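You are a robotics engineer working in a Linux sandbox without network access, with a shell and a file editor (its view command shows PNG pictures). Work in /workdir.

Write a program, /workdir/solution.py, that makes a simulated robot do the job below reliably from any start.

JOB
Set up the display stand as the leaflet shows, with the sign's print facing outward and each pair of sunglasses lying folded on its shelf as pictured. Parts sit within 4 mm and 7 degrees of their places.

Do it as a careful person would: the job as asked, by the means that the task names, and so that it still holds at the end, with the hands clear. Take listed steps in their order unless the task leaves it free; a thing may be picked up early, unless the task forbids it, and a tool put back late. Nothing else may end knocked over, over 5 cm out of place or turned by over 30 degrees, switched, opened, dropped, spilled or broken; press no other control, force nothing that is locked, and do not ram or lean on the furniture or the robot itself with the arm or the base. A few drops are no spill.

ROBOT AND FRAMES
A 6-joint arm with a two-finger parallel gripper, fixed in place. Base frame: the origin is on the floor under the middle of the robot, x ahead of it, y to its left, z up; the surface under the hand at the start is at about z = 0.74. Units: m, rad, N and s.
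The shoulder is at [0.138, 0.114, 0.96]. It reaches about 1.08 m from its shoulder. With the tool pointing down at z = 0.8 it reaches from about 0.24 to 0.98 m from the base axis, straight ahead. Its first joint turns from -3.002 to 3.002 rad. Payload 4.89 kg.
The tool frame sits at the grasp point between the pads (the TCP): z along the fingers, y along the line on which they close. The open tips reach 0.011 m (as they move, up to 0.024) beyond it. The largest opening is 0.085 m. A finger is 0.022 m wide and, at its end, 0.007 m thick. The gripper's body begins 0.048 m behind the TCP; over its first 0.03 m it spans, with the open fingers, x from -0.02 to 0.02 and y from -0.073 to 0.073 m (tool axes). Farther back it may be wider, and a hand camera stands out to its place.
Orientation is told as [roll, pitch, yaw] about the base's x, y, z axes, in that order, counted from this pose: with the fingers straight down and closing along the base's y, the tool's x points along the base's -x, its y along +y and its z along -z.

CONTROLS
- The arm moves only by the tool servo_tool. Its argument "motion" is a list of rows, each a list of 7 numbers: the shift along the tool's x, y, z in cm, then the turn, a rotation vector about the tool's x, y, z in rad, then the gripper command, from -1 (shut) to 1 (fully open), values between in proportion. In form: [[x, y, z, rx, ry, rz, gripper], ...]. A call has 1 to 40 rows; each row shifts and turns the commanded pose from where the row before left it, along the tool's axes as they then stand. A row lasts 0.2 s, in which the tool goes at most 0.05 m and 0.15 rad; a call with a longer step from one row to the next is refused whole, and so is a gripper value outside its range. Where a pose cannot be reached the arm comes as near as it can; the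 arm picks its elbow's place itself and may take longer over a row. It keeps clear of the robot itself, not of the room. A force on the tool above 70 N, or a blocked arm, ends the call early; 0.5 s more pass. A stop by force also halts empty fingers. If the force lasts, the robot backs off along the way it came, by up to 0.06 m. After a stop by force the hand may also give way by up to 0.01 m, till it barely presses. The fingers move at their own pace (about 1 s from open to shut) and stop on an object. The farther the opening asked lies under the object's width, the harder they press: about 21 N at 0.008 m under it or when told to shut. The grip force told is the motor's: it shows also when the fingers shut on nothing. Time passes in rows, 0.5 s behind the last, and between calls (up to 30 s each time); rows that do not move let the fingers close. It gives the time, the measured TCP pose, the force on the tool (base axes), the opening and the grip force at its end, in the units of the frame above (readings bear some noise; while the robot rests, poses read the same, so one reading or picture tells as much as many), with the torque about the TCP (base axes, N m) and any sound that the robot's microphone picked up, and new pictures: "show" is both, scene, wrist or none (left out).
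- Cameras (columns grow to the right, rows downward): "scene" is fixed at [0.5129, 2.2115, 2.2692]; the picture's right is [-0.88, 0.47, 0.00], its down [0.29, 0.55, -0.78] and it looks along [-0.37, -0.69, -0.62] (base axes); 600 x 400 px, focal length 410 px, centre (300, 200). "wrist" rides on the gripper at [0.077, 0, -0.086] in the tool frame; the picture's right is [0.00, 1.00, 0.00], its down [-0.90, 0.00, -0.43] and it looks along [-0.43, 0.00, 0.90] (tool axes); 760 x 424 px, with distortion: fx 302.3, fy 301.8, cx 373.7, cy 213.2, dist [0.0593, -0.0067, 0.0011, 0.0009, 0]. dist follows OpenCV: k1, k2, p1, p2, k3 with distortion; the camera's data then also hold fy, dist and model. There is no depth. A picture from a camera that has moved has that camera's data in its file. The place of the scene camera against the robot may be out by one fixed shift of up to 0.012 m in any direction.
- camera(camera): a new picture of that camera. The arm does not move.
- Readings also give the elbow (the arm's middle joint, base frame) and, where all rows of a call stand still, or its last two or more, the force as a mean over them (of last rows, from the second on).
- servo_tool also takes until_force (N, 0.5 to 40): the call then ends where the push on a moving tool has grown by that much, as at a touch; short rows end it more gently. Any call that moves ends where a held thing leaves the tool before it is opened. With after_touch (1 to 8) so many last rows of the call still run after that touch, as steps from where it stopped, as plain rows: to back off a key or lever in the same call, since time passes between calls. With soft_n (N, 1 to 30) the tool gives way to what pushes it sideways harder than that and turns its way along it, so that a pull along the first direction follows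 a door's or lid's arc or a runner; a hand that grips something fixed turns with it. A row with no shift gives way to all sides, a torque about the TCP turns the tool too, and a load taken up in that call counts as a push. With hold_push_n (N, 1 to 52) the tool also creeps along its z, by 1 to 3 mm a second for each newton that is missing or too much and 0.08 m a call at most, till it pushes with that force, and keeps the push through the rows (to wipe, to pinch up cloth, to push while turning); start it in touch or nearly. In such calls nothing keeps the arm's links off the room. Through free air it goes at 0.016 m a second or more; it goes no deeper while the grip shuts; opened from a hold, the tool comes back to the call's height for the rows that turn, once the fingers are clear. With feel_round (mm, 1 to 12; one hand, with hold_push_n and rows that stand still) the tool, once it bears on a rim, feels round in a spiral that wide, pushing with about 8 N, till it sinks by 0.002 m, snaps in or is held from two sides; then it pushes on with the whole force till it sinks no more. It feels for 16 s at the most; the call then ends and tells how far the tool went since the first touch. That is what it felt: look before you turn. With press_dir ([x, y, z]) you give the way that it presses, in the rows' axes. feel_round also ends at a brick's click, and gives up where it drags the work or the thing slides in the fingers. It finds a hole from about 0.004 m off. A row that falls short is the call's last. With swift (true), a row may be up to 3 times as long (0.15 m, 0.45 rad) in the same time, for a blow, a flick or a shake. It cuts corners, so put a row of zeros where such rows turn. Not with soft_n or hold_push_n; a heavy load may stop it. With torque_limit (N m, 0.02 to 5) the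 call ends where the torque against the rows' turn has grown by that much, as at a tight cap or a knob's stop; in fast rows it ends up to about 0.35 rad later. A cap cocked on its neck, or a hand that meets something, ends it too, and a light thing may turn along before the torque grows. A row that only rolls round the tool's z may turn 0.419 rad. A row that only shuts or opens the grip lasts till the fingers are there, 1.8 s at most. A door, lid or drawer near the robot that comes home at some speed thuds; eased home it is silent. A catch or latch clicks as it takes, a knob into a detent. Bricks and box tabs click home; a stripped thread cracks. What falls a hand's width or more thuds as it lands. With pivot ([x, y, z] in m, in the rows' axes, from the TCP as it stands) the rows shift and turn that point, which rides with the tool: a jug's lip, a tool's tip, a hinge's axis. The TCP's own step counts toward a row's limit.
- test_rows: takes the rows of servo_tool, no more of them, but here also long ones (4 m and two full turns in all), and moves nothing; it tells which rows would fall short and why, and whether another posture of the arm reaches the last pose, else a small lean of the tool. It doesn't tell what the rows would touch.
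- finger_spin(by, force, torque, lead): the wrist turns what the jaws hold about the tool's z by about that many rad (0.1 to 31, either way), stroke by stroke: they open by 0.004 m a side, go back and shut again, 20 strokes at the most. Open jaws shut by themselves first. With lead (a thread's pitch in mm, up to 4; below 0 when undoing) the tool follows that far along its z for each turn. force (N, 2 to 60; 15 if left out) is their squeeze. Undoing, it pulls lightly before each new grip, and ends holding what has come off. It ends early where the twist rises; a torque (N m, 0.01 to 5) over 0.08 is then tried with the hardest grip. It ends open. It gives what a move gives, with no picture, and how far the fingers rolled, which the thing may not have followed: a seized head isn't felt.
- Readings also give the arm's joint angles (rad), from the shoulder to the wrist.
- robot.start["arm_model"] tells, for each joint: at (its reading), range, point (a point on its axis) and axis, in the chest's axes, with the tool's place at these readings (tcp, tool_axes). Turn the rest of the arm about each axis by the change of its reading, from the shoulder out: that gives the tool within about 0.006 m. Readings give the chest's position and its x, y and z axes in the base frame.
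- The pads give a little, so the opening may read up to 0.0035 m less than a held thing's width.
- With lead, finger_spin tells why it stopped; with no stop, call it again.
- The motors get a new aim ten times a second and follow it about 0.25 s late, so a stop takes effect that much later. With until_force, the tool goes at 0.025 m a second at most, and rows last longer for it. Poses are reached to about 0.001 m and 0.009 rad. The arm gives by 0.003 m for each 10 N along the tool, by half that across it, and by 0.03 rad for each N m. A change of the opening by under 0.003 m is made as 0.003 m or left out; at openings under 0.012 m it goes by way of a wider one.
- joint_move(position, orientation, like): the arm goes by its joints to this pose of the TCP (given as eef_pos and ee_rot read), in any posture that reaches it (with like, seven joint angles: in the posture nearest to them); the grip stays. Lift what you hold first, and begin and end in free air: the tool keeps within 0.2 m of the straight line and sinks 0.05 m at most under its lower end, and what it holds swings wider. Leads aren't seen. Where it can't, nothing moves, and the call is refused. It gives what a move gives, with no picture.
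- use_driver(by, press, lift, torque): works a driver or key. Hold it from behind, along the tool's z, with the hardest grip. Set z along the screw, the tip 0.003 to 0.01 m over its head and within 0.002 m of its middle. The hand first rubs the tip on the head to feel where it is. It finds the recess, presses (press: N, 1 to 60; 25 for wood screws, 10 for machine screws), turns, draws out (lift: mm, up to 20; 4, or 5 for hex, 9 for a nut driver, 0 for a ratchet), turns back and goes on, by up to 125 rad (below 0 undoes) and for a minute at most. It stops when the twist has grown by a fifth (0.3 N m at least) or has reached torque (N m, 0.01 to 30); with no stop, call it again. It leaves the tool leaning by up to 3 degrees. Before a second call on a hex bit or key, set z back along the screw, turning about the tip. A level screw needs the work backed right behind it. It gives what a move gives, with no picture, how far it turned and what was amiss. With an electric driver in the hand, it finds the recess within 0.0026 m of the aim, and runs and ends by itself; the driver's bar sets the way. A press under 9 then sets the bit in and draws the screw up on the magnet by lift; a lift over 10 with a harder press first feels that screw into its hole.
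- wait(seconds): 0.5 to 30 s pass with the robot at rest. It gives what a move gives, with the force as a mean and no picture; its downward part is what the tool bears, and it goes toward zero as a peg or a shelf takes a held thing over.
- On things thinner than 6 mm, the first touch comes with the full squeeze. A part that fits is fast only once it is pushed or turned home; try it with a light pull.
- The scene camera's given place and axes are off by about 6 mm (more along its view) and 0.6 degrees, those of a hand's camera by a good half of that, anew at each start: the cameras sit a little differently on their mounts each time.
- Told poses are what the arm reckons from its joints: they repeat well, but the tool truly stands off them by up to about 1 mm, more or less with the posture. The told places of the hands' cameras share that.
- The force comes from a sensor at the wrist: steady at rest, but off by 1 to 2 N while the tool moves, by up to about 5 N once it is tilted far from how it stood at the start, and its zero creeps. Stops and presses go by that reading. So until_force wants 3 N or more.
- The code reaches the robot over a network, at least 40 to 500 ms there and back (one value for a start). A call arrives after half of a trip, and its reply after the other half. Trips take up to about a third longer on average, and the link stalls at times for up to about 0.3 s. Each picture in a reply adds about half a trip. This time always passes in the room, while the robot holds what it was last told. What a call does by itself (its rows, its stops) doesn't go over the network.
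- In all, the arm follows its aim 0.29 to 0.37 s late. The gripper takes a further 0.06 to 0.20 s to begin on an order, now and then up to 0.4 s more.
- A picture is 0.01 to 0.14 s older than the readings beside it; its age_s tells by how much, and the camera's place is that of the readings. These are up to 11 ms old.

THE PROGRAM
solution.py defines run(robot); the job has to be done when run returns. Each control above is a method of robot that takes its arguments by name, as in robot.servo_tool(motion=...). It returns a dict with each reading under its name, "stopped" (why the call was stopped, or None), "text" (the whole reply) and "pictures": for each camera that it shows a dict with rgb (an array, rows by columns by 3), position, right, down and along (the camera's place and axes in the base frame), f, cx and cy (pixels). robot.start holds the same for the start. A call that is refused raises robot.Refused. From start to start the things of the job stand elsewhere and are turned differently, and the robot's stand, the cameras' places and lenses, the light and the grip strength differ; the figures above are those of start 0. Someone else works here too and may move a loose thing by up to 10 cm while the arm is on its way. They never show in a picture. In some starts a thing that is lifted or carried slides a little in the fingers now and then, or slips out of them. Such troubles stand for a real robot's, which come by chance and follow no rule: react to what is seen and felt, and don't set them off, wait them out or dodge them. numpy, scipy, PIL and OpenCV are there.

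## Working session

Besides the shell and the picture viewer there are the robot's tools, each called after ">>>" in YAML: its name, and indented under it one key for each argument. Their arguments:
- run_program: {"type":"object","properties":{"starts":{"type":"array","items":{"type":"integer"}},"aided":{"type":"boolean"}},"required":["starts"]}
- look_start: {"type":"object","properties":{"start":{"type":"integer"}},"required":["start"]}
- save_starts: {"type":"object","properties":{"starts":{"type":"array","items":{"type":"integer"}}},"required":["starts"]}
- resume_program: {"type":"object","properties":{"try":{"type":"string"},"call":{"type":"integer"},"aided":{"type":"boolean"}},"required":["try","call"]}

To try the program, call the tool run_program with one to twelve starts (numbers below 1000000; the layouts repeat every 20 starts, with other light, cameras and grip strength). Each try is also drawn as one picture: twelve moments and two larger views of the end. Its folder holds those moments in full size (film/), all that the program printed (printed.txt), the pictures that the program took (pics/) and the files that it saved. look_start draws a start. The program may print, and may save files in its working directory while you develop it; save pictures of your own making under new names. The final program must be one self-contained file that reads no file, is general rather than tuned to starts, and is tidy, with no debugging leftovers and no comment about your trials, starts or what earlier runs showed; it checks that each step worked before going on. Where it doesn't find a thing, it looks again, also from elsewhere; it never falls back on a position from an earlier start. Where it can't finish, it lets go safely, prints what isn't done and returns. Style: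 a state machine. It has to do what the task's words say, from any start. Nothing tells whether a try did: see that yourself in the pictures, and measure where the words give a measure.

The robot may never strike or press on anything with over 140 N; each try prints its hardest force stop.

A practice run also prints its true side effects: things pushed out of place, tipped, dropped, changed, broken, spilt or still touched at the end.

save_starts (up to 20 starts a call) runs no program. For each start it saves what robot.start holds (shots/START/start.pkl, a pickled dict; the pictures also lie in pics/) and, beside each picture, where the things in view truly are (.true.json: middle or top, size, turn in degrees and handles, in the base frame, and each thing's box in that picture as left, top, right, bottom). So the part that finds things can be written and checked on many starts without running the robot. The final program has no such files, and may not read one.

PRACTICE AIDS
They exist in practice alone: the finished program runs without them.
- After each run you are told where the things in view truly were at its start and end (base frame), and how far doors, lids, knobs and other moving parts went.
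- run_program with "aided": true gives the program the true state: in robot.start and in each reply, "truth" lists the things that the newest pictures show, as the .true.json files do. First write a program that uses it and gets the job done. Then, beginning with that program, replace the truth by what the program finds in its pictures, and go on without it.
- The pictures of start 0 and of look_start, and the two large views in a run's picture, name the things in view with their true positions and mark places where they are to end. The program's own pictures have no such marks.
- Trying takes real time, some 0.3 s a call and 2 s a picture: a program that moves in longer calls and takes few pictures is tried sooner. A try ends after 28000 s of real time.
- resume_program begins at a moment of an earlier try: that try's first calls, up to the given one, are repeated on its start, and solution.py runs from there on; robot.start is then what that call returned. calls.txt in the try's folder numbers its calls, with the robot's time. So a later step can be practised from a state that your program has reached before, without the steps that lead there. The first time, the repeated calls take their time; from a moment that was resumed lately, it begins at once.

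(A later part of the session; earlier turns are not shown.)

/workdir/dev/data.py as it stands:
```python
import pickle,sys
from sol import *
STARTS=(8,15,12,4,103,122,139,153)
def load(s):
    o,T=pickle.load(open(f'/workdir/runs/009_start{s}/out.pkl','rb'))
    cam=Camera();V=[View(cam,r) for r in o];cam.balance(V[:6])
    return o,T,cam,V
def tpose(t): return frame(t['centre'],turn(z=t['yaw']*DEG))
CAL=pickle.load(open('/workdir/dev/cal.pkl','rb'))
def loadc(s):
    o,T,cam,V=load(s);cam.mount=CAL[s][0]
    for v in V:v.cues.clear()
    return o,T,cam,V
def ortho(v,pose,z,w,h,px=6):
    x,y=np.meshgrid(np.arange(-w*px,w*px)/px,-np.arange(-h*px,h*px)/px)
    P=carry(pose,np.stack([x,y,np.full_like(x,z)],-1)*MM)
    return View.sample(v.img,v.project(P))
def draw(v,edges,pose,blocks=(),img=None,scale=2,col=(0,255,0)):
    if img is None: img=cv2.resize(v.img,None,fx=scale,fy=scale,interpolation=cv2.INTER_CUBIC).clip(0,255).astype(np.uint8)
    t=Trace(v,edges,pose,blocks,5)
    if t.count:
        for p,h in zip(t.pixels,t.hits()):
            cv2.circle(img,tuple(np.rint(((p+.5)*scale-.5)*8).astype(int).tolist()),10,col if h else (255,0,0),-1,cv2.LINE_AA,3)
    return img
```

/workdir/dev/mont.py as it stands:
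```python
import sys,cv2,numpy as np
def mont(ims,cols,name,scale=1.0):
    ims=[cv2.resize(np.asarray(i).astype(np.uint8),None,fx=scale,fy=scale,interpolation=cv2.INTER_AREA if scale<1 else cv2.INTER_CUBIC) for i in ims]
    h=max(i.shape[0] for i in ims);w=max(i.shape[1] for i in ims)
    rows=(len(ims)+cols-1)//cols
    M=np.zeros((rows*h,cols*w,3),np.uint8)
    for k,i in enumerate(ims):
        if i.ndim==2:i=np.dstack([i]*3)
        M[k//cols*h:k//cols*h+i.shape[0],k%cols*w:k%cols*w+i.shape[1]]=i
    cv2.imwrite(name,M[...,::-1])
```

```bash
cd /workdir && sed -n 330,770p src/e_job.py
```

```text
            tray.put(fit.pose)

    def guesses(self, part):
        """How a loose part may lie, in rounds from likely to odd: as laid out, flat on something, leaning."""
        yield [(part, part.rests, (1.2, 1.2, 0.2, 0, 0, 1))]
        floors = [TRAY_FLOOR + 12 * MM, TABLE + 3 * MM, BASE_TOP]
        floors += [shelf.heights(shelf.pose)[1] for shelf in self.shelves if shelf.holder is self.base]
        ways = [part, *part.falls]
        yield [(way, [rest for floor in floors for rest in part.lying(floor, 360, 6, way.lean)], 1.2) for way in ways]
        leans = [turn(*axis * angle * DEG) for axis in np.eye(3)[:2] for angle in (-40, -25, -12, 12, 25, 40)]
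        yield [(way, [rest for lean in leans for floor in floors[1:] for rest in
                      part.lying(floor, 360, 8, lean @ way.lean)], 1.5) for way in ways]

    def locate(self, part, chart):
        """Searches a chart for a loose part, which is likelier near its last place and may lie in any way."""
        alike = [box for other in self.parts if type(other) is type(part) in (Post, Shelf) for box in other.solids()]
        known = self.solids(self.leaflet) + [box.at(self.leaflet.pose) for box in self.leaflet.strips]
        chart.ignore([(box.corners()[:, 2].max(), box) for box in known] + [(2, box.grown(2 * MM)) for box in alike])

        def merit(fit):
            far = 0 if part.last is None else ramp(gap(fit.pose, part.last)[0], 0.12, 0.4)
            within = np.linalg.norm(fit.pose[:2, 3]) < 1.02
            core = carry(fit.pose, part.boxes[0].grown(-2 * MM).skin(6 * MM))
            apart = sum((box.distance(core) < 0).mean() for box in alike) < 0.3
            return chart.rate(part.way(fit.pose).marks, fit.pose) * fit.quality * (1 - 0.25 * far) * within * apart

        best, found, expected = 0.35 if self.tries["seek", part] or self.tries["search", part] else 0.45, None, []
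        if self.tries["insert", part]:
            expected = [(part.seat(), 0.62)]
        elif not self.tries["bring", part] and part.tray and part.tray.pose is not None:
            expected = [(part.tray.pose @ part.home, 0.5)]
        for pose, proof in expected:
            fit = self.refit_loose(part, chart.views, pose, 0.6)
            best, found = (max(fit.quality, 0.62), fit) if fit.quality > proof else (best, None)
        for number, guesses in enumerate(self.guesses(part)):
            if found and number and not self.tries["approach", part] or best > 0.68 and number > 1:
                break
            for way, rests, share in guesses:
                for score, pose in chart.search(way.marks, rests, 4):
                    for angle in ((0, 30, 60) if way in self.posts else (0,)) if score > max(best - 0.1, 0.52) else ():
                        fit = self.refit_loose(part, chart.views, pose @ frame(rot=turn(z=angle * DEG)), share)
                        if merit(fit) > best + 0.015 * number:
                            best, found = merit(fit), fit
        if found:
            part.put(found.pose)
            note("found", part, found, extra="merit %.2f slant %.0f" % (best, slant(found.pose) / DEG))

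    def take_stock(self, chart):
        """Finds the loose parts that a chart covers or that are missing, and then the trays."""
        loose = [part for part in self.glasses + self.shelves + [self.sign] + self.posts[::-1]
                 if part.holder is None and (part.last is None or chart.covers(part.last))]
        for part in loose:
            if part.pose is not None:
                fit = self.refit_loose(part, chart.views)
                part.put(fit.pose if fit.quality > 0.65 else part.pose if fit.shown < 0.3 else None)
        for part in loose:
            if part.pose is None:
                self.locate(part, chart)
            if part.tray and part.tray.pose is None:
                self.locate_tray(part.tray, chart.views)
                if part.pose is not None:
                    part.put(part.corrected(part.pose, chart.views))
        for tray in self.trays:
            if tray.pose is not None and chart.covers(tray.pose, 0.1):
                self.locate_tray(tray, chart.views)

    # ------------------------------------------------------------ states: getting to know the table

    def find_base(self):
        """Looks down on the table ahead and to both sides until the base shows."""
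        base, ahead, views = self.base, heading(self.arm.pose[:3, 3]), []
        self.arm.rise(max(0.0, 1.1 - self.arm.pose[2, 3]))
        for radius, sides in ((0.57, (0, -40, 40)), (0.72, (0, -40, 40)), (0.57, (70, -70))):
            for side in sides:
                views.append(self.overlook(ahead + side * DEG, radius))
                self.arm.camera.balance(views)
                chart = Chart(views[-1:], views[-1].eye, 0.55, 4 * MM)
                for _, pose in chart.search(base.marks, base.rests, 4):
                    fit = self.refit(base, chart.views, (10, 10, 6, 0.5, 0.5, 4), pose)
                    note("base?", base, fit, old=pose)
                    if fit.quality > 0.8 and fit.shown > 0.5:
                        base.put(fit.pose)
                        return self.learn_camera
        return self.give_up

    def learn_camera(self):
        """Surveys the table, then learns the camera's seat from views all round the base."""
        if not self.may_try("learn", 3):
            return self.give_up
        camera, base = self.arm.camera, self.base
        camera.mount = CAMERA_MOUNT
        views = self.sweep()
        camera.balance(views)
        chart = Chart(views, base.pose[:3, 3], 0.55, 4 * MM)
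        self.leaflet.put(chart.search(self.leaflet.marks, self.leaflet.rests, 1)[0][1])
        base.put(chart.search(base.marks, base.rests, 1)[0][1])
        top = carry(base.pose, UP * base.TOP * MM)
        for yaw, tilt, distance in ((90, 25, 0.27), (0, 30, 0.25), (0, 0, 0.3), (-90, 25, 0.27), (-160, 10, 0.27)):
            views.append(self.view_from(viewpoint(top, distance, heading(top) + yaw * DEG, tilt * DEG)))
        fits = [self.refit(base, [view], (10, 10, 6, 0.5, 0.5, 4)) for view in views]
        good = [i for i, fit in enumerate(fits) if fit.quality > 0.7 and fit.shown > 0.4]
        if len(views) - 5 not in good[-5:-4]:
            return self.learn_camera
        fit = calibrate(camera, base.edges, [views[i] for i in good], [fits[i].pose for i in good])
        note("calibrated", base, fit)
        if fit.quality < 0.7:
            return self.learn_camera
        base.put(fit.pose)
        fit = self.refit(self.leaflet, views, (8, 8, 0.5, 0, 0, 2))
        note("leaflet", self.leaflet, fit)
        self.leaflet.put(fit.pose if fit.quality > 0.5 else self.leaflet.pose)
        chart = Chart(views, base.pose[:3, 3], 0.55, 4 * MM)
        self.clearings = chart.clearings(TABLE)
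        self.take_stock(chart)
        places, room = self.clearings
        middles = [thing.pose[:2, 3] for thing in [base] + self.parts if thing.pose is not None]
        self.arm.keep_within([places[room > 0.012, :2]], middles + [np.zeros(2)], 0.29)
        return self.choose

    def survey(self):
        """Looks over the whole table again."""
        self.arm.set_opening(MAX_OPENING)
        views = self.sweep()
        self.locate_stand(views)
        self.take_stock(Chart(views, self.base.pose[:3, 3], 0.55, 4 * MM))
        return self.choose

    def seek(self):
        """Looks for the part round the place where it last was."""
        if not self.may_try("seek", 12):
            return self.give_up
        spot = np.array([*self.part.last[:2, 3], BASE_TOP])
        self.snags = []
        self.travel(shifted(self.arm.aim, UP * 0.04))
        self.arm.set_opening(MAX_OPENING)
        views = self.look_round(spot)
        self.part.put(None)
        if gap(frame(spot), self.base.pose)[0] < 0.2:
            self.locate_stand(views)
        self.take_stock(Chart(views, spot, 0.16, 3 * MM))
        return self.choose

    def uncover(self):
        """Turns to the nearest loose thing under which the part may lie, to take it away."""
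        near = self.neighbours()
        if not near:
            return self.choose
        self.part = near[0]
        return self.approach

    # ------------------------------------------------------------ states: one part after the other

    def choose(self):
        """Takes up the leaflet's next step."""
        for part in self.parts:
            if part.holder is None and self.seated(part, 1 + 0.3 * (self.tries["insert", part] > 2)):
                part.put(part.pose, self.base)
        part = self.due()
        if part is not self.part:
            self.part, self.snags = part, []
        if part is None:
            return self.inspect
        if part in self.shelves and not self.tries["approach", part]:
            self.deal_shelves()
        if part.pose is not None:
            return self.approach
        if not self.may_try("search", 7):
            return self.give_up
        steps = (self.survey,) if part.last is None else (self.seek, self.survey, self.uncover)
        return steps[self.tries["search", part] % len(steps)]

    def deal_shelves(self):
        """The shelves are all alike: the next one is the one that is easiest to take."""
        waiting = [shelf for shelf in self.shelves if shelf.holder is None]
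        found = [shelf.pose for shelf in waiting if shelf.pose is not None]

        def deal(first):
            for shelf, pose in zip(waiting, found[first:] + found[:first] + [None] * len(waiting)):
                shelf.put(pose)
            return self.plan(self.part, self.part.pose)[0]

        if found:
            deal(min(range(len(found)), key=deal))

    def approach(self):
        """Looks at the part from one side of its grip and from just above it."""
        if not self.may_try("approach", 16):
            return self.give_up
        part = self.part
        cost, self.grip, self.twin = self.plan(part, part.pose)
        note("plan", part, extra="%s %.1f" % (self.grip.lands, cost))
        if part.way(part.pose).on_edge and (
                self.in_the_open(part) or self.tries["nudge", part] < self.tries["put aside", part] + 2 * (cost > 20)):
            return self.nudge
        if cost > 16 and part is self.due() and self.may_try("clear", 6):
            self.part = self.blocker(cost) or part
            if self.part is not part:
                note("blocker", self.part)
                return self.approach
        if cost > 20 + 5 * min(self.tries["hemmed in", part], 3):
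            return self.seek if self.may_try("hemmed in", 4) else self.give_up
        self.arm.set_opening(self.grip.opening)
        self.views = []
        for aside, above, share in ((0.06, 0.06, (1, 1, 0.2, 0.2, 0.2, 1)), (0, 0.012, 1)):
            pick = part.pose @ self.grip.pose
            tips = carry(pick, self.hand(self.grip.opening).fingers)[:, 2].min()
            lift, solids, points = part.heights(part.pose)[1] + above - tips, self.solids(), self.bulk()
            beside = [pick @ frame([0, side, -lift]) for side in (aside, -aside)]
            poses = beside if aside else [shifted(pick, UP * lift)]
            pose = max(poses, key=lambda pose: clearance(carry(pose, points), solids))
            self.views.append(self.view_from(pose))
            fit = self.refit_loose(part, self.views, share=share)
            note("near", part, fit)
            if fit.latest < part.way(fit.pose).proof:
                return self.seek
            turned = gap(part.pose, fit.pose)[1]
            part.put(fit.pose)
            if turned > 25 * DEG:
                return self.approach
        return self.grasp

    def grasp(self):
        """Comes down round the part, shuts the fingers and lifts it out."""
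        arm, part, grip = self.arm, self.part, self.grip
        pick, unladen = part.pose @ grip.pose, arm.weight
        above = shifted(pick, UP * (arm.aim[2, 3] - pick[2, 3]))
        if not arm.move(above, pick, speed=0.025, until_force=5) and gap(arm.pose, pick)[0] > 2.5 * MM:
            note("bumped", part, extra=arm.reading["text"])
            return self.back_off
        self.views.append(self.look())
        fit, proof = self.refit_loose(part, self.views, share=0.4), part.way(part.pose).proof
        if fit.latest < proof:
            fit = self.refit_loose(part, self.views)
        self.unladen = max(unladen, arm.weight)
        note("between", part, fit)
        if fit.latest < proof or gap(part.pose, fit.pose)[1] > 25 * DEG:
            return self.back_off
        part.put(fit.pose)
        distance, angle = gap(pick, part.pose @ grip.pose)
        if distance > 0.7 * MM or angle > DEG:
            arm.move(part.pose @ grip.pose, speed=0.02, until_force=5)
        arm.set_opening(0)
        note("gripped", part, extra=(arm.opening, arm.reading["finger_force"], arm.reading["ft_force"]))
        if not self.holding():
            arm.set_opening(grip.opening)
            return self.back_off
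        self.hold = grip.squared(inverse(arm.pose) @ part.pose)
        return self.lift

    def lift(self):
        """Lifts the part out, unless it pulls on something."""
        arm, part, start = self.arm, self.part, self.arm.aim
        part.put(arm.pose @ self.hold, arm)
        for height, speed in ((6 * MM, 0.02), (0.028, 0.04)):
            arm.rise(height, speed=speed)
            if not self.holding():
                return self.lost
            if arm.weight - self.unladen > 3.2:
                note("STUCK", part, extra=arm.weight - self.unladen)
                arm.move(shifted(arm.aim, UP * (start[2, 3] - arm.aim[2, 3])), speed=0.02, until_force=12)
                part.put(part.pose)
                arm.set_opening(self.grip.opening)
                return self.seek
            aside = self.way_out()
            if aside.any():
                note("way out", part, extra=aside)
                arm.move(shifted(arm.aim, aside), speed=0.02, until_force=6)
        if self.grip.lands is not None or part is not self.due():
            return self.put_aside
        return self.bring if self.refit_held(self.look()) or not self.may_try("doubt", 1) else self.put_aside

    def back_off(self):
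        """Leaves a grip that did not work, and keeps the fingertips away from that place."""
        arm = self.arm
        self.snags += [Box(tip.low + UP * 0.035, tip.high, arm.pose).column()
                       for tip in finger_boxes(arm.opening)[::4]]
        arm.rise(0.05, speed=0.05)
        return self.approach

    def bring(self):
        """Carries the part to just beside its seat and looks at both."""
        if not self.may_try("bring", 14):
            return self.give_up
        part = self.part
        stand, goal = self.base.pose, self.goal()
        aside = unit((goal @ inverse(part.local))[:3, 0] * [1, 1, 0]) * -0.016
        arrived = self.travel(shifted(goal, UP * (part.depth + 0.025) + aside) @ inverse(part.local), speed=0.15)
        if not self.holding():
            return self.lost
        if not arrived:
            self.arm.rise(0.04)
            return self.find_stand
        view = self.look()
        if not self.refit_held(view) and self.may_try("doubt", 2):
            return self.put_aside
        view.load = [box.at(view.tool).grown(2 * MM) for box in self.load()]
        if not self.refit_stand([view]) and self.may_try("find stand", 2):
            return self.find_stand
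        if gap(stand, self.base.pose)[0] > 4 * MM:
            return self.bring
        return self.touch_down if part.support is self.base else self.insert

    def find_stand(self):
        """Looks for the stand from farther away, with the part still in the hand."""
        views = self.look_round(self.base.pose[:3, 3], 0.42)
        if not self.holding():
            return self.lost
        return self.bring if self.locate_stand(views) else self.put_aside

    def touch_down(self):
        """Stands a post or the sign on the base: the touch tells how far it sticks out, the picture how it leans."""
        arm, part = self.arm, self.part
        top = self.base.heights(self.base.pose)[1]
        arm.rise(top - part.heights(part.pose)[0] - 0.015, speed=0.012, until_force=4)
        if not self.holding():
            return self.lost
        view = self.look()
        touching = shifted(part.pose, UP * (top - part.heights(part.pose)[0]))
        fit = self.refit(part, [view], (0.5, 0.5, 0.3, 0.5, 1.5, 1), touching,
                         axes=view.tool[:3, :3], about=carry(view.tool, UP * 5 * MM))
        note("touch", part, fit, view.tool)
        part.put(fit.pose if fit.quality > 0.6 else touching, arm)
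        self.hold = part.local
        self.refit_stand([view])
        arm.rise(4 * MM, speed=0.02)
        return self.insert

    def insert(self):
        """Lowers the part into its seat by feel."""
        arm, part = self.arm, self.part
        if not self.may_try("insert", 8):
            return self.give_up
        home = self.goal() @ inverse(part.local)
        over = shifted(home, UP * (part.depth + 4 * MM))
        arm.move(shifted(over, UP * max(0.0, arm.aim[2, 3] - over[2, 3])), over, speed=0.025, until_force=6)
        short, felt = np.inf, not part.depth
        for _ in range(6):
            before = short
            beyond, force = (6 * MM, 9) if part.depth else (0.5 * MM, 4)
            arm.move(shifted(home, -UP * beyond), speed=0.008, until_force=force)
            if not self.holding():
                return self.lost
            short = arm.pose[2, 3] - home[2, 3]
            note("down", part, extra=(np.float64(round(short / MM, 1)), arm.reading["ft_force"], bool(arm.reading["stopped"])))
            if short < 2.5 * MM or before - short < MM and (felt or short < part.depth / 2):
                break
            if before - short < MM:
                felt = True
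                arm.send([np.zeros(6)] * 4, hold_push_n=10, feel_round=3, press_dir=(-arm.aim[2, :3]).tolist())
                note("felt", part, extra=(arm.reading.get("the tool went since the first touch"), bool(arm.reading["stopped"])))
                home[:2, 3] = arm.pose[:2, 3]
        missed = short < -4.5 * MM and not arm.reading["stopped"]
        if short < max(part.depth / 2, 6 * MM) and not missed:
            return self.release
        arm.rise(0.025, speed=0.04)
        return self.bring if self.tries["insert", part] % 2 else self.put_aside

    def release(self):
        """Lets go, draws back and looks at how the part sits."""
        arm, part = self.arm, self.part
        part.put(part.pose)
        arm.set_opening(self.grip.release)
        arm.rise(0.085)
        view = self.look()
        self.refit_stand([view])
        goal = self.goal()
        if isinstance(part, Post):
            foot = carry(goal, UP * (10 - part.top) * MM)
            fit = self.refit(part, [view], (0.3, 0.3, 1, 1.5, 1.5, 2), goal, about=foot)
        else:
            fit = self.refit(part, [view], (2, 2, 1, 1.5, 1.5, 2), goal)
        note("placed", part, fit, goal, old=goal)
        part.put(fit.pose)
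        return self.choose if fit.quality > 0.65 and self.seated(part) else self.seek

    # ------------------------------------------------------------ states: mishaps and the end

    def lost(self):
        """The part has left the fingers."""
        note("LOST", self.part, extra=self.arm.reading["text"])
        self.part.put(frame([*self.part.pose[:2, 3], TABLE], self.part.pose[:3, :3]))
        return self.seek

    def put_aside(self):
        """Sets the held part down to take it afresh; a fallen one is turned towards upright on the way."""
        self.tries["put aside", self.part] += 1
        self.set_down()
        return self.seek

    def nudge(self):
        """Tips a part that stands on its edge: pushes its top towards its underside, and follows it down."""
        arm, part, opening = self.arm, self.part, 0.06
        self.tries["nudge", part] += 1
        corners = np.concatenate([box.corners() for box in part.solids()])
        way = -unit(part.pose[:3, 2] * [1, 1, 0])
        along = (corners - part.pose[:3, 3]) @ way
        middle = part.pose[:3, 3] * [1, 1, 0] + UP * (corners[:, 2].max() + tip_reach(opening))
        rot = min((turn(z=heading(side * way)) @ FINGERS_DOWN for side in (1, -1)),
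                  key=lambda rot: abs(posture(frame(middle, rot))[1]))
        start = frame(middle + way * (along.min() - 0.018) - UP * 5 * MM, rot)
        end = frame(middle + way * (along.max() + 0.018) - UP * 0.018, rot)
        self.travel(shifted(start, UP * 0.04))
        arm.set_opening(opening)
        arm.move(start, end, speed=0.02, until_force=6)
        note("nudged", part, extra=arm.reading["text"])
        return self.seek

    def inspect(self):
        """Looks the finished stand over; whatever is not in its place is taken up again."""
        self.arm.set_opening(MAX_OPENING)
        views = self.look_round(self.base.pose[:3, 3] + UP * 0.07)
        self.locate_stand(views)
        for part in self.shelves + self.glasses:
            fit = self.refit(part, views, (2, 2, 0.1, 0.1, 0.1, 2))
            note("final", part, fit, part.seat(), old=min(part.alike(part.seat()), key=lambda s: gap(s, fit.pose)[1]))
            part.put(fit.pose, self.base)
            if fit.quality < 0.5 or not self.seated(part, 1.3):
                self.part = part
                part.put(part.pose)
                return self.seek
        return self.park

    def give_up(self):
        if self.held():
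            self.set_down()
        print("Not done:", ", ".join(part.name for part in self.parts if part.holder is not self.base))
        return self.park

    def park(self):
        """Lifts the hand clear of everything."""
        self.arm.rise(max(0.0, 1.05 - self.arm.aim[2, 3]))


def run(robot):
    Job(robot).run()
```

```bash
cd /workdir; cat dev/build.sh dev/harness.py dev/replay.py; cat runs/055_start200/printed.txt; ls runs/055_start200 runs/055_start200/pics | head -100
```

```text
#!/bin/sh
# usage: build.sh [extra dev file]
cd /workdir
python3 - "$@" <<'P'
import glob,sys
txt='\n\n'.join(open(f).read().rstrip('\n')+'\n' for f in sorted(glob.glob('src/*.py')))
open('dev/sol.py','w').write(txt)
open('solution.py','w').write(txt+''.join('\n\n'+open(f).read() for f in sys.argv[1:]))
P
import pickle
LOG = []
REC = []
def note(tag, part, fit=None, ref=None, extra='', old=None):
    line = '%3d %-10s %-8s' % (len(REC), tag, part.name.replace('shelf for the ', 'sh-')[:9])
    if fit is not None:
        line += ' q%.2f s%.2f' % (fit.quality, fit.shown)
        old = part.pose if old is None else old
        if tag in ('found', 'calibrated') or old is None:
            line += ' at %s yaw %.1f' % (np.round(fit.pose[:3, 3], 4), heading(fit.pose[:, 0]) / DEG)
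        else:
            R = np.eye(3) if ref is None else ref[:3, :3]
            line += ' d%s r%s' % (np.round(R.T @ (fit.pose - old)[:3, 3] / MM, 1), np.round(R.T @ rotvec(fit.pose[:3, :3] @ old[:3, :3].T) / DEG, 1))
        line += truth_error(part, fit.pose)
    if isinstance(extra, str) and '\n' in extra:
        extra = ' | '.join(l for l in extra.split('\n') if l.split(':')[0] not in REC[-1][2] and 'joints allow' not in l)
    LOG.append(line + ' ' + str(extra))

def things():
    t = REC[-1][2].get('truth') if REC else None
    if isinstance(t, dict):
        t = t.get('things', t)
        if isinstance(t, dict):
            t = [x for v in t.values() for x in (v.get('things', []) if isinstance(v, dict) else v)]
    return t or []

def truth_error(part, pose):
    key = 'shelf' if 'shelf' in part.name else part.name.split()[0]
    c = [t for t in things() if key in t['name'] and 'yaw' in t and ('tray' in t['name']) == ('tray' in part.name)]
    if not c:
        return ''
    t = min(c, key=lambda t: np.linalg.norm(np.array(t['centre']) - pose[:3, 3]))
    per = 360 / part.twins
    return ' E%s %.0f t%s' % (np.round(pose[:3, :3].T @ (pose[:3, 3] - t['centre']) / MM, 1),
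                              (heading(pose[:, 0]) / DEG - t['yaw'] + per / 2) % per - per / 2, t['tilt'])

class Tap:
    def __init__(self, robot):
        self.robot, self.start, self.Refused = robot, robot.start, robot.Refused
    def __getattr__(self, name):
        def call(**kw):
            r = getattr(self.robot, name)(**kw)
            REC.append((name, kw, r))
            if r.get('stopped') and 'until_force' not in kw or 'out of reach' in r['text']:
                LOG.append('%3d !! %s %s' % (len(REC), r.get('stopped'), 'REACH' if 'out of reach' in r['text'] else ''))
            return r
        return call

_run = run
def run(robot):
    np.set_printoptions(suppress=True)
    try:
        _run(Tap(robot))
    finally:
        open('log.txt', 'w').write('\n'.join(LOG) + '\n')
        pickle.dump((robot.start, REC), open('rec.pkl', 'wb'))
"""replay.py RUN [call:tag ...]  - replays the recorded replies through the run's own solution (or the current with CUR=1), draws fits"""
import sys,os,pickle,importlib.util,numpy as np,cv2
from mont import mont
class Fake:
    class Refused(Exception): pass
    def __init__(s,start,REC): s.start,s.REC,s.i=start,REC,0
    def __getattr__(s,name):
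        def call(**kw):
            if s.i>=len(s.REC): raise StopIteration
            n,k,r=s.REC[s.i]
            if n!=name or ('show' in k)!=('show' in kw): print('DIVERGED at',s.i+1);raise StopIteration
            s.i+=1;return r
        return call
def replay(run,cur=False,upto=10**9):
    path='/workdir/solution.py' if cur else f'/workdir/runs/{run}/solution.py'
    sp=importlib.util.spec_from_file_location('S',path);S=importlib.util.module_from_spec(sp);sp.loader.exec_module(S)
    start,REC=pickle.load(open(f'/workdir/runs/{run}/rec.pkl','rb'))[:2]
    np.set_printoptions(suppress=True)
    fits={};cap=[]
    fp,nt=S.fit_pose,S.note
    def fit_pose(edges,pose,views,leeway,blocks=(),own=(),**kw):
        f=fp(edges,pose,views,leeway,blocks,own,**kw);f.args=(edges,pose,list(views),leeway,list(blocks)+[b.at(f.pose) for b in own],kw);return f
    def note(tag,part,fit=None,*a,**kw):
        nt(tag,part,fit,*a,**kw)
        if fit is not None and hasattr(fit,'args'): cap.append((len(S.REC),tag.strip(),part,fit))
    S.fit_pose,S.note=fit_pose,note
    job=S.Job(S.Tap(Fake(start,REC[:upto])))
    try: job.run()
    except StopIteration: pass
    S.fit_pose=fp
    return S,job,cap
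def overlay(S,edges,pose,v,blocks,scale=2,img=None):
    if img is None: img=cv2.resize(v.img,None,fx=scale,fy=scale,interpolation=cv2.INTER_CUBIC).clip(0,255).astype(np.uint8)
    t=S.Trace(v,edges,pose,blocks,5)
    if t.count:
        for p,h in zip(t.pixels,t.hits()):
            cv2.circle(img,tuple(np.rint(((p+.5)*scale-.5)*8).astype(int).tolist()),12,(0,255,0) if h else (255,0,0),-1,cv2.LINE_AA,3)
    return img
if __name__=='__main__':
    want=[a.split(':') for a in sys.argv[2:]]
    S,job,cap=replay(sys.argv[1],os.environ.get('CUR'),max([int(w[0]) for w in want]) if want else 10**9)
    if not want: print('\n'.join(S.LOG))
    ims=[];sc=float(os.environ.get('SC',1.25))
    for n,tag in want:
        for c in cap:
            if c[0]==int(n) and c[1]==tag:
                e,p,views,l,b,kw=c[3].args
                im=overlay(S,e,c[3].pose,views[-1],b,sc)
                if os.environ.get("CROP"): x0,x1,y0,y1=(220,540,0,424) if os.environ["CROP"]=="1" else map(int,os.environ["CROP"].split(","));im=im[int(y0*sc):int(y1*sc),int(x0*sc):int(x1*sc)].copy()
                cv2.putText(im,f'{n} {tag} q{c[3].quality:.2f}',(5,20),0,.6,(255,0,0),2);ims.append(im)
    if ims: mont(ims,int(os.environ.get('COLS',2)),'/workdir/dev/a.png')
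Not done: sign, shelf for the short post, shelf for the medium post, shelf for the tall post, yellow sunglasses, teal sunglasses, pink sunglasses
runs/055_start200:
calls.txt
film
film.png
pics
printed.txt
solution.py

runs/055_start200/pics:
000_scene.json
000_scene.png
000_wrist.json
000_wrist.png
003_wrist.json
003_wrist.png
006_wrist.json
006_wrist.png
009_wrist.json
009_wrist.png
011_wrist.json
011_wrist.png
014_wrist.json
014_wrist.png
016_wrist.json
016_wrist.png
019_wrist.json
019_wrist.png
021_wrist.json
021_wrist.png
024_wrist.json
024_wrist.png
027_wrist.json
027_wrist.png
030_wrist.json
030_wrist.png
032_wrist.json
032_wrist.png
035_wrist.json
035_wrist.png
038_wrist.json
038_wrist.png
043_wrist.json
043_wrist.png
045_wrist.json
045_wrist.png
048_wrist.json
048_wrist.png
053_wrist.json
053_wrist.png
056_wrist.json
056_wrist.png
058_wrist.json
058_wrist.png
066_wrist.json
066_wrist.png
070_wrist.json
070_wrist.png
073_wrist.json
073_wrist.png
075_wrist.json
075_wrist.png
080_wrist.json
080_wrist.png
083_wrist.json
083_wrist.png
085_wrist.json
085_wrist.png
093_wrist.json
093_wrist.png
097_wrist.json
097_wrist.png
099_wrist.json
099_wrist.png
102_wrist.json
102_wrist.png
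106_wrist.json
106_wrist.png
109_wrist.json
109_wrist.png
111_wrist.json
111_wrist.png
118_wrist.json
118_wrist.png
123_wrist.json
123_wrist.png
125_wrist.json
125_wrist.png
127_wrist.json
127_wrist.png
130_wrist.json
130_wrist.png
133_wrist.json
133_wrist.png
135_wrist.json
135_wrist.png
137_wrist.json
137_wrist.png
139_wrist.json
139_wrist.png
142_wrist.json
```

```bash
cd /workdir && dev/build.sh dev/harness.py
```

```text
(no output)
```

>>> run_program:
  starts: [200]
  aided: true

```text
start 200: the program ran to its end; ended at 369 s after 80 calls; force stops 0; side effects: none; picture: runs/056_start200/film.png
truly, at the start (base frame, m): walnut display base middle [0.514, -0.316, 0.754], turned 52.0 degrees; short brass post middle [0.736, -0.004, 0.77], turned -136.0 degrees; white display shelf middle [0.645, -0.09, 0.756], turned -136.0 degrees; yellow sunglasses middle [0.393, -0.578, 0.763], turned -131.0 degrees; medium brass post middle [0.793, -0.064, 0.787], turned -136.0 degrees; white display shelf middle [0.702, -0.151, 0.756], turned -136.0 degrees; teal sunglasses middle [0.332, -0.523, 0.765], turned -131.0 degrees; tall brass post middle [0.85, -0.125, 0.805], turned -136.0 degrees; white display shelf middle [0.76, -0.211, 0.756], turned -136.0 degrees; pink sunglasses middle [0.269, -0.468, 0.763], turned -131.0 degrees; black name sign middle [0.251, -0.615, 0.776], turned 139.0 degrees; post tray middle [0.724, -0.13, 0.751], turned -136.0 degrees
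truly, at the end (base frame, m): walnut display base middle [0.514, -0.316, 0.754], turned 52.0 degrees; short brass post middle [0.736, -0.004, 0.77], turned -136.0 degrees; white display shelf middle [0.645, -0.09, 0.756], turned -136.0 degrees; yellow sunglasses middle [0.393, -0.578, 0.763], turned -131.0 degrees; medium brass post middle [0.793, -0.064, 0.787], turned -136.0 degrees; white display shelf middle [0.702, -0.151, 0.756], turned -136.0 degrees; teal sunglasses middle [0.332, -0.523, 0.765], turned -131.0 degrees; tall brass post middle [0.85, -0.125, 0.805], turned -136.0 degrees; white display shelf middle [0.76, -0.211, 0.756], turned -136.0 degrees; pink sunglasses middle [0.269, -0.468, 0.763], turned -131.0 degrees; black name sign middle [0.251, -0.615, 0.776], turned 139.0 degrees; post tray middle [0.724, -0.13, 0.751], turned -136.0 degrees
truly, parts that move: pink sunglasses outer arm turns from 0 (shut) to 86 (open) degrees: 0.7 at the start, 0.7 to 0.7 on the way, 0.7 at the end; teal sunglasses outer arm turns from 0 (shut) to 86 (open) degrees: -0 at the start, -0 to -0 on the way, -0 at the end; teal sunglasses inner arm turns from 0 (shut) to 86 (open) degrees: -0 at the start, -0 to -0 on the way, -0 at the end; yellow sunglasses outer arm turns from 0 (shut) to 86 (open) degrees: 0.7 at the start, 0.7 to 0.7 on the way, 0.7 at the end; pink sunglasses inner arm turns from 0 (shut) to 86 (open) degrees: -0 at the start, -0 to -0 on the way, -0 at the end; brown sample box right lid wing turns from 90 (shut) to 0 (open) degrees: 0 at the start, 0 to 0 on the way, 0 at the end; brown sample box right side turns from 90 (shut) to 0 (open) degrees: 0 at the start, 0 to 0 on the way, 0 at the end; yellow sunglasses inner arm turns from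 0 (shut) to 86 (open) degrees: -0 at the start, -0 to -0 on the way, -0 at the end
Not done: short post, medium post, tall post, sign, shelf for the short post, shelf for the medium post, shelf for the tall post, yellow sunglasses, teal sunglasses, pink sunglasses
```

```bash
cd /workdir && cat runs/056_start200/log.txt | head -80; cat dev/rec.py; cat dev/mont.py
```

```text
  3 base?      base     q0.29 s0.29 d[-4.7  0.4  4.2] r[-0.1  0.   2.6] E[-268.    28.2    4.3] -85 t0 
  3 base?      base     q0.23 s0.42 d[-16.8  -2.8   6.1] r[-0.  -0.1 -1.6] E[-229.2 -234.5    5.8] 126 t0 
  3 base?      base     q0.14 s0.48 d[-0.6 -0.5 -1.7] r[-0.  -0.  -0.2] E[-213.8 -143.2   -1.5] -136 t0 
  3 base?      base     q0.28 s0.43 d[-22.8   3.7  -1.9] r[ -0.4   0.4 -11.8] E[-215.6 -266.2    1.4] 120 t0 
  5 base?      base     q1.00 s0.96 d[-1.3 -1.9 -2.7] r[-0.2 -0.   0.3] E[ 0.8 -1.8 -2.7] 0 t0 
 29 calibrated base     q0.97 s0.00 at [ 0.5139 -0.3152  0.7537] yaw 52.0 E[ 0.5  0.6 -0.3] 0 t0 
 29 leaflet    leaflet  q0.09 s0.72 d[-3.9 -0.1  0.1] r[ 0.   0.  -4.7] E[ 208.7 -304.5 -132.9] 1 t0 
 29 found      teal sung q0.89 s1.00 at [ 0.3316 -0.5231  0.7639] yaw -130.9 E[ 0.3 -0.3 -1.1] 0 t0 merit 0.69 slant 0
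 29 found      sign     q1.00 s0.37 at [ 0.1403 -0.1845  0.7468] yaw -0.1 E[-111.8   29.2  430.2] -139 t0 merit 0.54 slant 90
 29 found      sample tr q0.05 s0.48 at [ 0.0923 -0.2665  0.74  ] yaw 59.6 
 29 found      tall post q0.97 s0.65 at [ 0.8505 -0.1249  0.805 ] yaw 38.3 E[ 0.5 -0.3 -0. ] -6 t0 merit 0.76 slant 0
 29 found      post tray q0.37 s0.88 at [ 0.7233 -0.1264  0.7398] yaw -136.5 E[ -2.   -3.1 -11.2] -1 t0 
 29 found      medium po q0.94 s0.62 at [ 0.791  -0.0646  0.7877] yaw 36.2 E[-1.9  0.7  0.7] -8 t0 merit 0.73 slant 0
 29 found      post tray q0.35 s0.88 at [ 0.7199 -0.1296  0.7397] yaw -136.4 E[  2.7  -3.1 -11.3] -0 t0 
 29 found      post tray q0.38 s0.88 at [ 0.7234 -0.1264  0.7398] yaw -136.5 E[ -2.1  -3.1 -11.2] -1 t0 
 29 found      post tray q0.35 s0.88 at [ 0.7199 -0.1296  0.7397] yaw -136.4 E[  2.7  -3.1 -11.3] -0 t0 
 29 found      post tray q0.38 s0.88 at [ 0.7234 -0.1264  0.7398] yaw -136.5 E[ -2.1  -3.1 -11.2] -1 t0 
 43 stand      base     q0.99 s1.00 d[ 0.1  0.  -0. ] r[ 0.  0. -0.] E[ 0.6  0.5 -0.3] -0 t0 
 43 found      sample tr q0.05 s0.47 at [ 0.0867 -0.2624  0.74  ] yaw 55.1 
 43 found      post tray q0.42 s0.88 at [ 0.724  -0.1262  0.7398] yaw -136.5 E[ -2.6  -2.8 -11.2] -0 t0 
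 43 found      post tray q0.43 s0.88 at [ 0.7241 -0.1262  0.7398] yaw -136.6 E[ -2.7  -2.7 -11.2] -1 t0 
 43 found      post tray q0.42 s0.88 at [ 0.724  -0.1262  0.7398] yaw -136.5 E[ -2.6  -2.8 -11.2] -0 t0 
 43 found      post tray q0.43 s0.88 at [ 0.7241 -0.1262  0.7398] yaw -136.6 E[ -2.7  -2.7 -11.2] -1 t0 
 43 found      short pos q0.62 s0.50 at [ 0.7362 -0.0038  0.7703] yaw 36.9 E[0.3 0.  0.3] -7 t0 merit 0.50 slant 0
 43 found      post tray q0.42 s0.86 at [ 0.7241 -0.1261  0.7398] yaw -136.5 E[ -2.8  -2.7 -11.2] -0 t0 
 43 found      post tray q0.41 s0.87 at [ 0.7204 -0.1297  0.7397] yaw -136.3 E[  2.4  -2.7 -11.3] -0 t0 
 43 found      post tray q0.42 s0.86 at [ 0.7241 -0.1262  0.7398] yaw -136.6 E[ -2.7  -2.7 -11.2] -1 t0 
 43 plan       short pos None 60.0
 52 found      post tray q0.50 s0.89 at [ 0.7201 -0.1315  0.7398] yaw -136.5 E[  3.8  -1.6 -11.2] -1 t0 
 52 found      post tray q0.49 s0.89 at [ 0.7201 -0.1315  0.7398] yaw -136.5 E[  3.8  -1.6 -11.2] -0 t0 
 52 found      post tray q0.50 s0.89 at [ 0.7201 -0.1315  0.7398] yaw -136.5 E[  3.8  -1.6 -11.2] -1 t0 
 52 found      post tray q0.49 s0.89 at [ 0.7201 -0.1315  0.7398] yaw -136.5 E[  3.8  -1.6 -11.2] -0 t0 
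 52 found      short pos q0.80 s1.00 at [ 0.7352 -0.0049  0.7711] yaw 47.2 E[-1.2  0.   1.1] 3 t0 merit 0.62 slant 0
 52 found      post tray q0.50 s0.89 at [ 0.7201 -0.1315  0.7398] yaw -136.5 E[  3.8  -1.6 -11.2] -1 t0 
 52 found      post tray q0.50 s0.89 at [ 0.7201 -0.1315  0.7398] yaw -136.5 E[  3.8  -1.6 -11.2] -1 t0 
 52 found      post tray q0.50 s0.89 at [ 0.7201 -0.1315  0.7398] yaw -136.5 E[  3.8  -1.6 -11.2] -0 t0 
 52 plan       short pos None 60.0
 61 found      post tray q0.51 s0.90 at [ 0.7199 -0.1312  0.7395] yaw -136.5 E[  3.8  -2.  -11.5] -1 t0 
 61 found      post tray q0.51 s0.90 at [ 0.7198 -0.1311  0.7395] yaw -136.5 E[  3.8  -2.1 -11.5] -1 t0 
 61 found      post tray q0.51 s0.90 at [ 0.7199 -0.1312  0.7395] yaw -136.5 E[  3.8  -2.  -11.5] -1 t0 
 61 found      post tray q0.51 s0.90 at [ 0.7198 -0.1311  0.7395] yaw -136.5 E[  3.8  -2.1 -11.5] -1 t0 
 61 found      short pos q0.73 s1.00 at [ 0.735  -0.0049  0.7703] yaw 37.3 E[-1.3 -0.1  0.3] -7 t0 merit 0.57 slant 0
 61 found      post tray q0.51 s0.90 at [ 0.7198 -0.1311  0.7395] yaw -136.6 E[  3.8  -2.  -11.5] -1 t0 
 61 found      post tray q0.52 s0.90 at [ 0.7199 -0.1312  0.7395] yaw -136.5 E[  3.8  -2.  -11.5] -1 t0 
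 61 found      post tray q0.51 s0.90 at [ 0.7198 -0.1311  0.7395] yaw -136.5 E[  3.8  -2.1 -11.5] -1 t0 
 61 plan       short pos None 60.0
 70 found      post tray q0.53 s0.90 at [ 0.7201 -0.1314  0.7395] yaw -136.5 E[  3.8  -1.6 -11.5] -0 t0 
 70 found      post tray q0.53 s0.90 at [ 0.7201 -0.1314  0.7395] yaw -136.5 E[  3.8  -1.7 -11.5] -1 t0 
 70 found      post tray q0.53 s0.90 at [ 0.7201 -0.1314  0.7395] yaw -136.5 E[  3.8  -1.6 -11.5] -0 t0 
 70 found      post tray q0.53 s0.90 at [ 0.7201 -0.1314  0.7395] yaw -136.5 E[  3.8  -1.7 -11.5] -1 t0 
 70 found      short pos q0.80 s1.00 at [ 0.7355 -0.0049  0.7699] yaw 39.5 E[-1.  -0.3 -0.1] -4 t0 merit 0.62 slant 0
 70 found      post tray q0.52 s0.90 at [ 0.72   -0.1314  0.7394] yaw -136.6 E[  3.8  -1.7 -11.6] -1 t0 
 70 found      post tray q0.52 s0.90 at [ 0.7201 -0.1314  0.7394] yaw -136.5 E[  3.8  -1.7 -11.6] -1 t0 
 70 found      post tray q0.52 s0.90 at [ 0.7201 -0.1314  0.7395] yaw -136.5 E[  3.8  -1.7 -11.5] -1 t0 
 70 plan       short pos None 60.0
 79 found      post tray q0.48 s0.90 at [ 0.72   -0.1311  0.7395] yaw -136.6 E[  3.7  -1.9 -11.5] -1 t0 
 79 found      post tray q0.48 s0.90 at [ 0.7201 -0.1313  0.7397] yaw -136.4 E[  3.7  -1.7 -11.3] -0 t0 
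 79 found      post tray q0.48 s0.90 at [ 0.72   -0.1311  0.7395] yaw -136.6 E[  3.7  -1.9 -11.5] -1 t0 
 79 found      post tray q0.48 s0.90 at [ 0.7201 -0.1313  0.7397] yaw -136.4 E[  3.7  -1.7 -11.3] -0 t0 
 79 found      short pos q0.76 s1.00 at [ 0.7347 -0.0049  0.7702] yaw 39.8 E[-1.6  0.1  0.2] -4 t0 merit 0.59 slant 0
 79 found      post tray q0.48 s0.90 at [ 0.72   -0.1312  0.7396] yaw -136.5 E[  3.7  -1.8 -11.4] -1 t0 
 79 found      post tray q0.48 s0.90 at [ 0.7201 -0.1313  0.7396] yaw -136.4 E[  3.7  -1.8 -11.4] -0 t0 
 79 found      post tray q0.49 s0.90 at [ 0.7201 -0.1314  0.7397] yaw -136.4 E[  3.7  -1.7 -11.3] -0 t0 
 79 plan       short pos None 60.0
import pickle,sys,glob
from data import *
from mont import mont
def loadrec(name):
    start,REC=pickle.load(open(f'/workdir/runs/{name}/rec.pkl','rb'))[:2]
    return start,{i+1:r for i,r in enumerate(REC)}
def pic(R,i): return R[i][2]['pictures']['wrist']['rgb']
if __name__=='__main__':
    start,R=loadrec(sys.argv[1])
    ids=[int(a) for a in sys.argv[4:]]
    ims=[]
    for i in ids:
        while 'wrist' not in (R[i][2].get('pictures') or {}): i-=1
        im=pic(R,i).copy()
        if sys.argv[2]=='c': im=im[100:424,230:530].copy()
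        cv2.putText(im,str(i),(5,20),0,.6,(255,0,0),2);ims.append(im)
    mont(ims,int(sys.argv[3]),'/workdir/dev/a.png',1.6 if sys.argv[2]=='c' else float(sys.argv[2]))
import sys,cv2,numpy as np
def mont(ims,cols,name,scale=1.0):
    ims=[cv2.resize(np.asarray(i).astype(np.uint8),None,fx=scale,fy=scale,interpolation=cv2.INTER_AREA if scale<1 else cv2.INTER_CUBIC) for i in ims]
    h=max(i.shape[0] for i in ims);w=max(i.shape[1] for i in ims)
    rows=(len(ims)+cols-1)//cols
    M=np.zeros((rows*h,cols*w,3),np.uint8)
    for k,i in enumerate(ims):
        if i.ndim==2:i=np.dstack([i]*3)
        M[k//cols*h:k//cols*h+i.shape[0],k%cols*w:k%cols*w+i.shape[1]]=i
    cv2.imwrite(name,M[...,::-1])
```

```bash
cd /workdir && python3 dev/rec.py 056_start200 0.7 3 3 5 9 13 16 19 22 25 29 43 50 52
```

```text
(no output)
```

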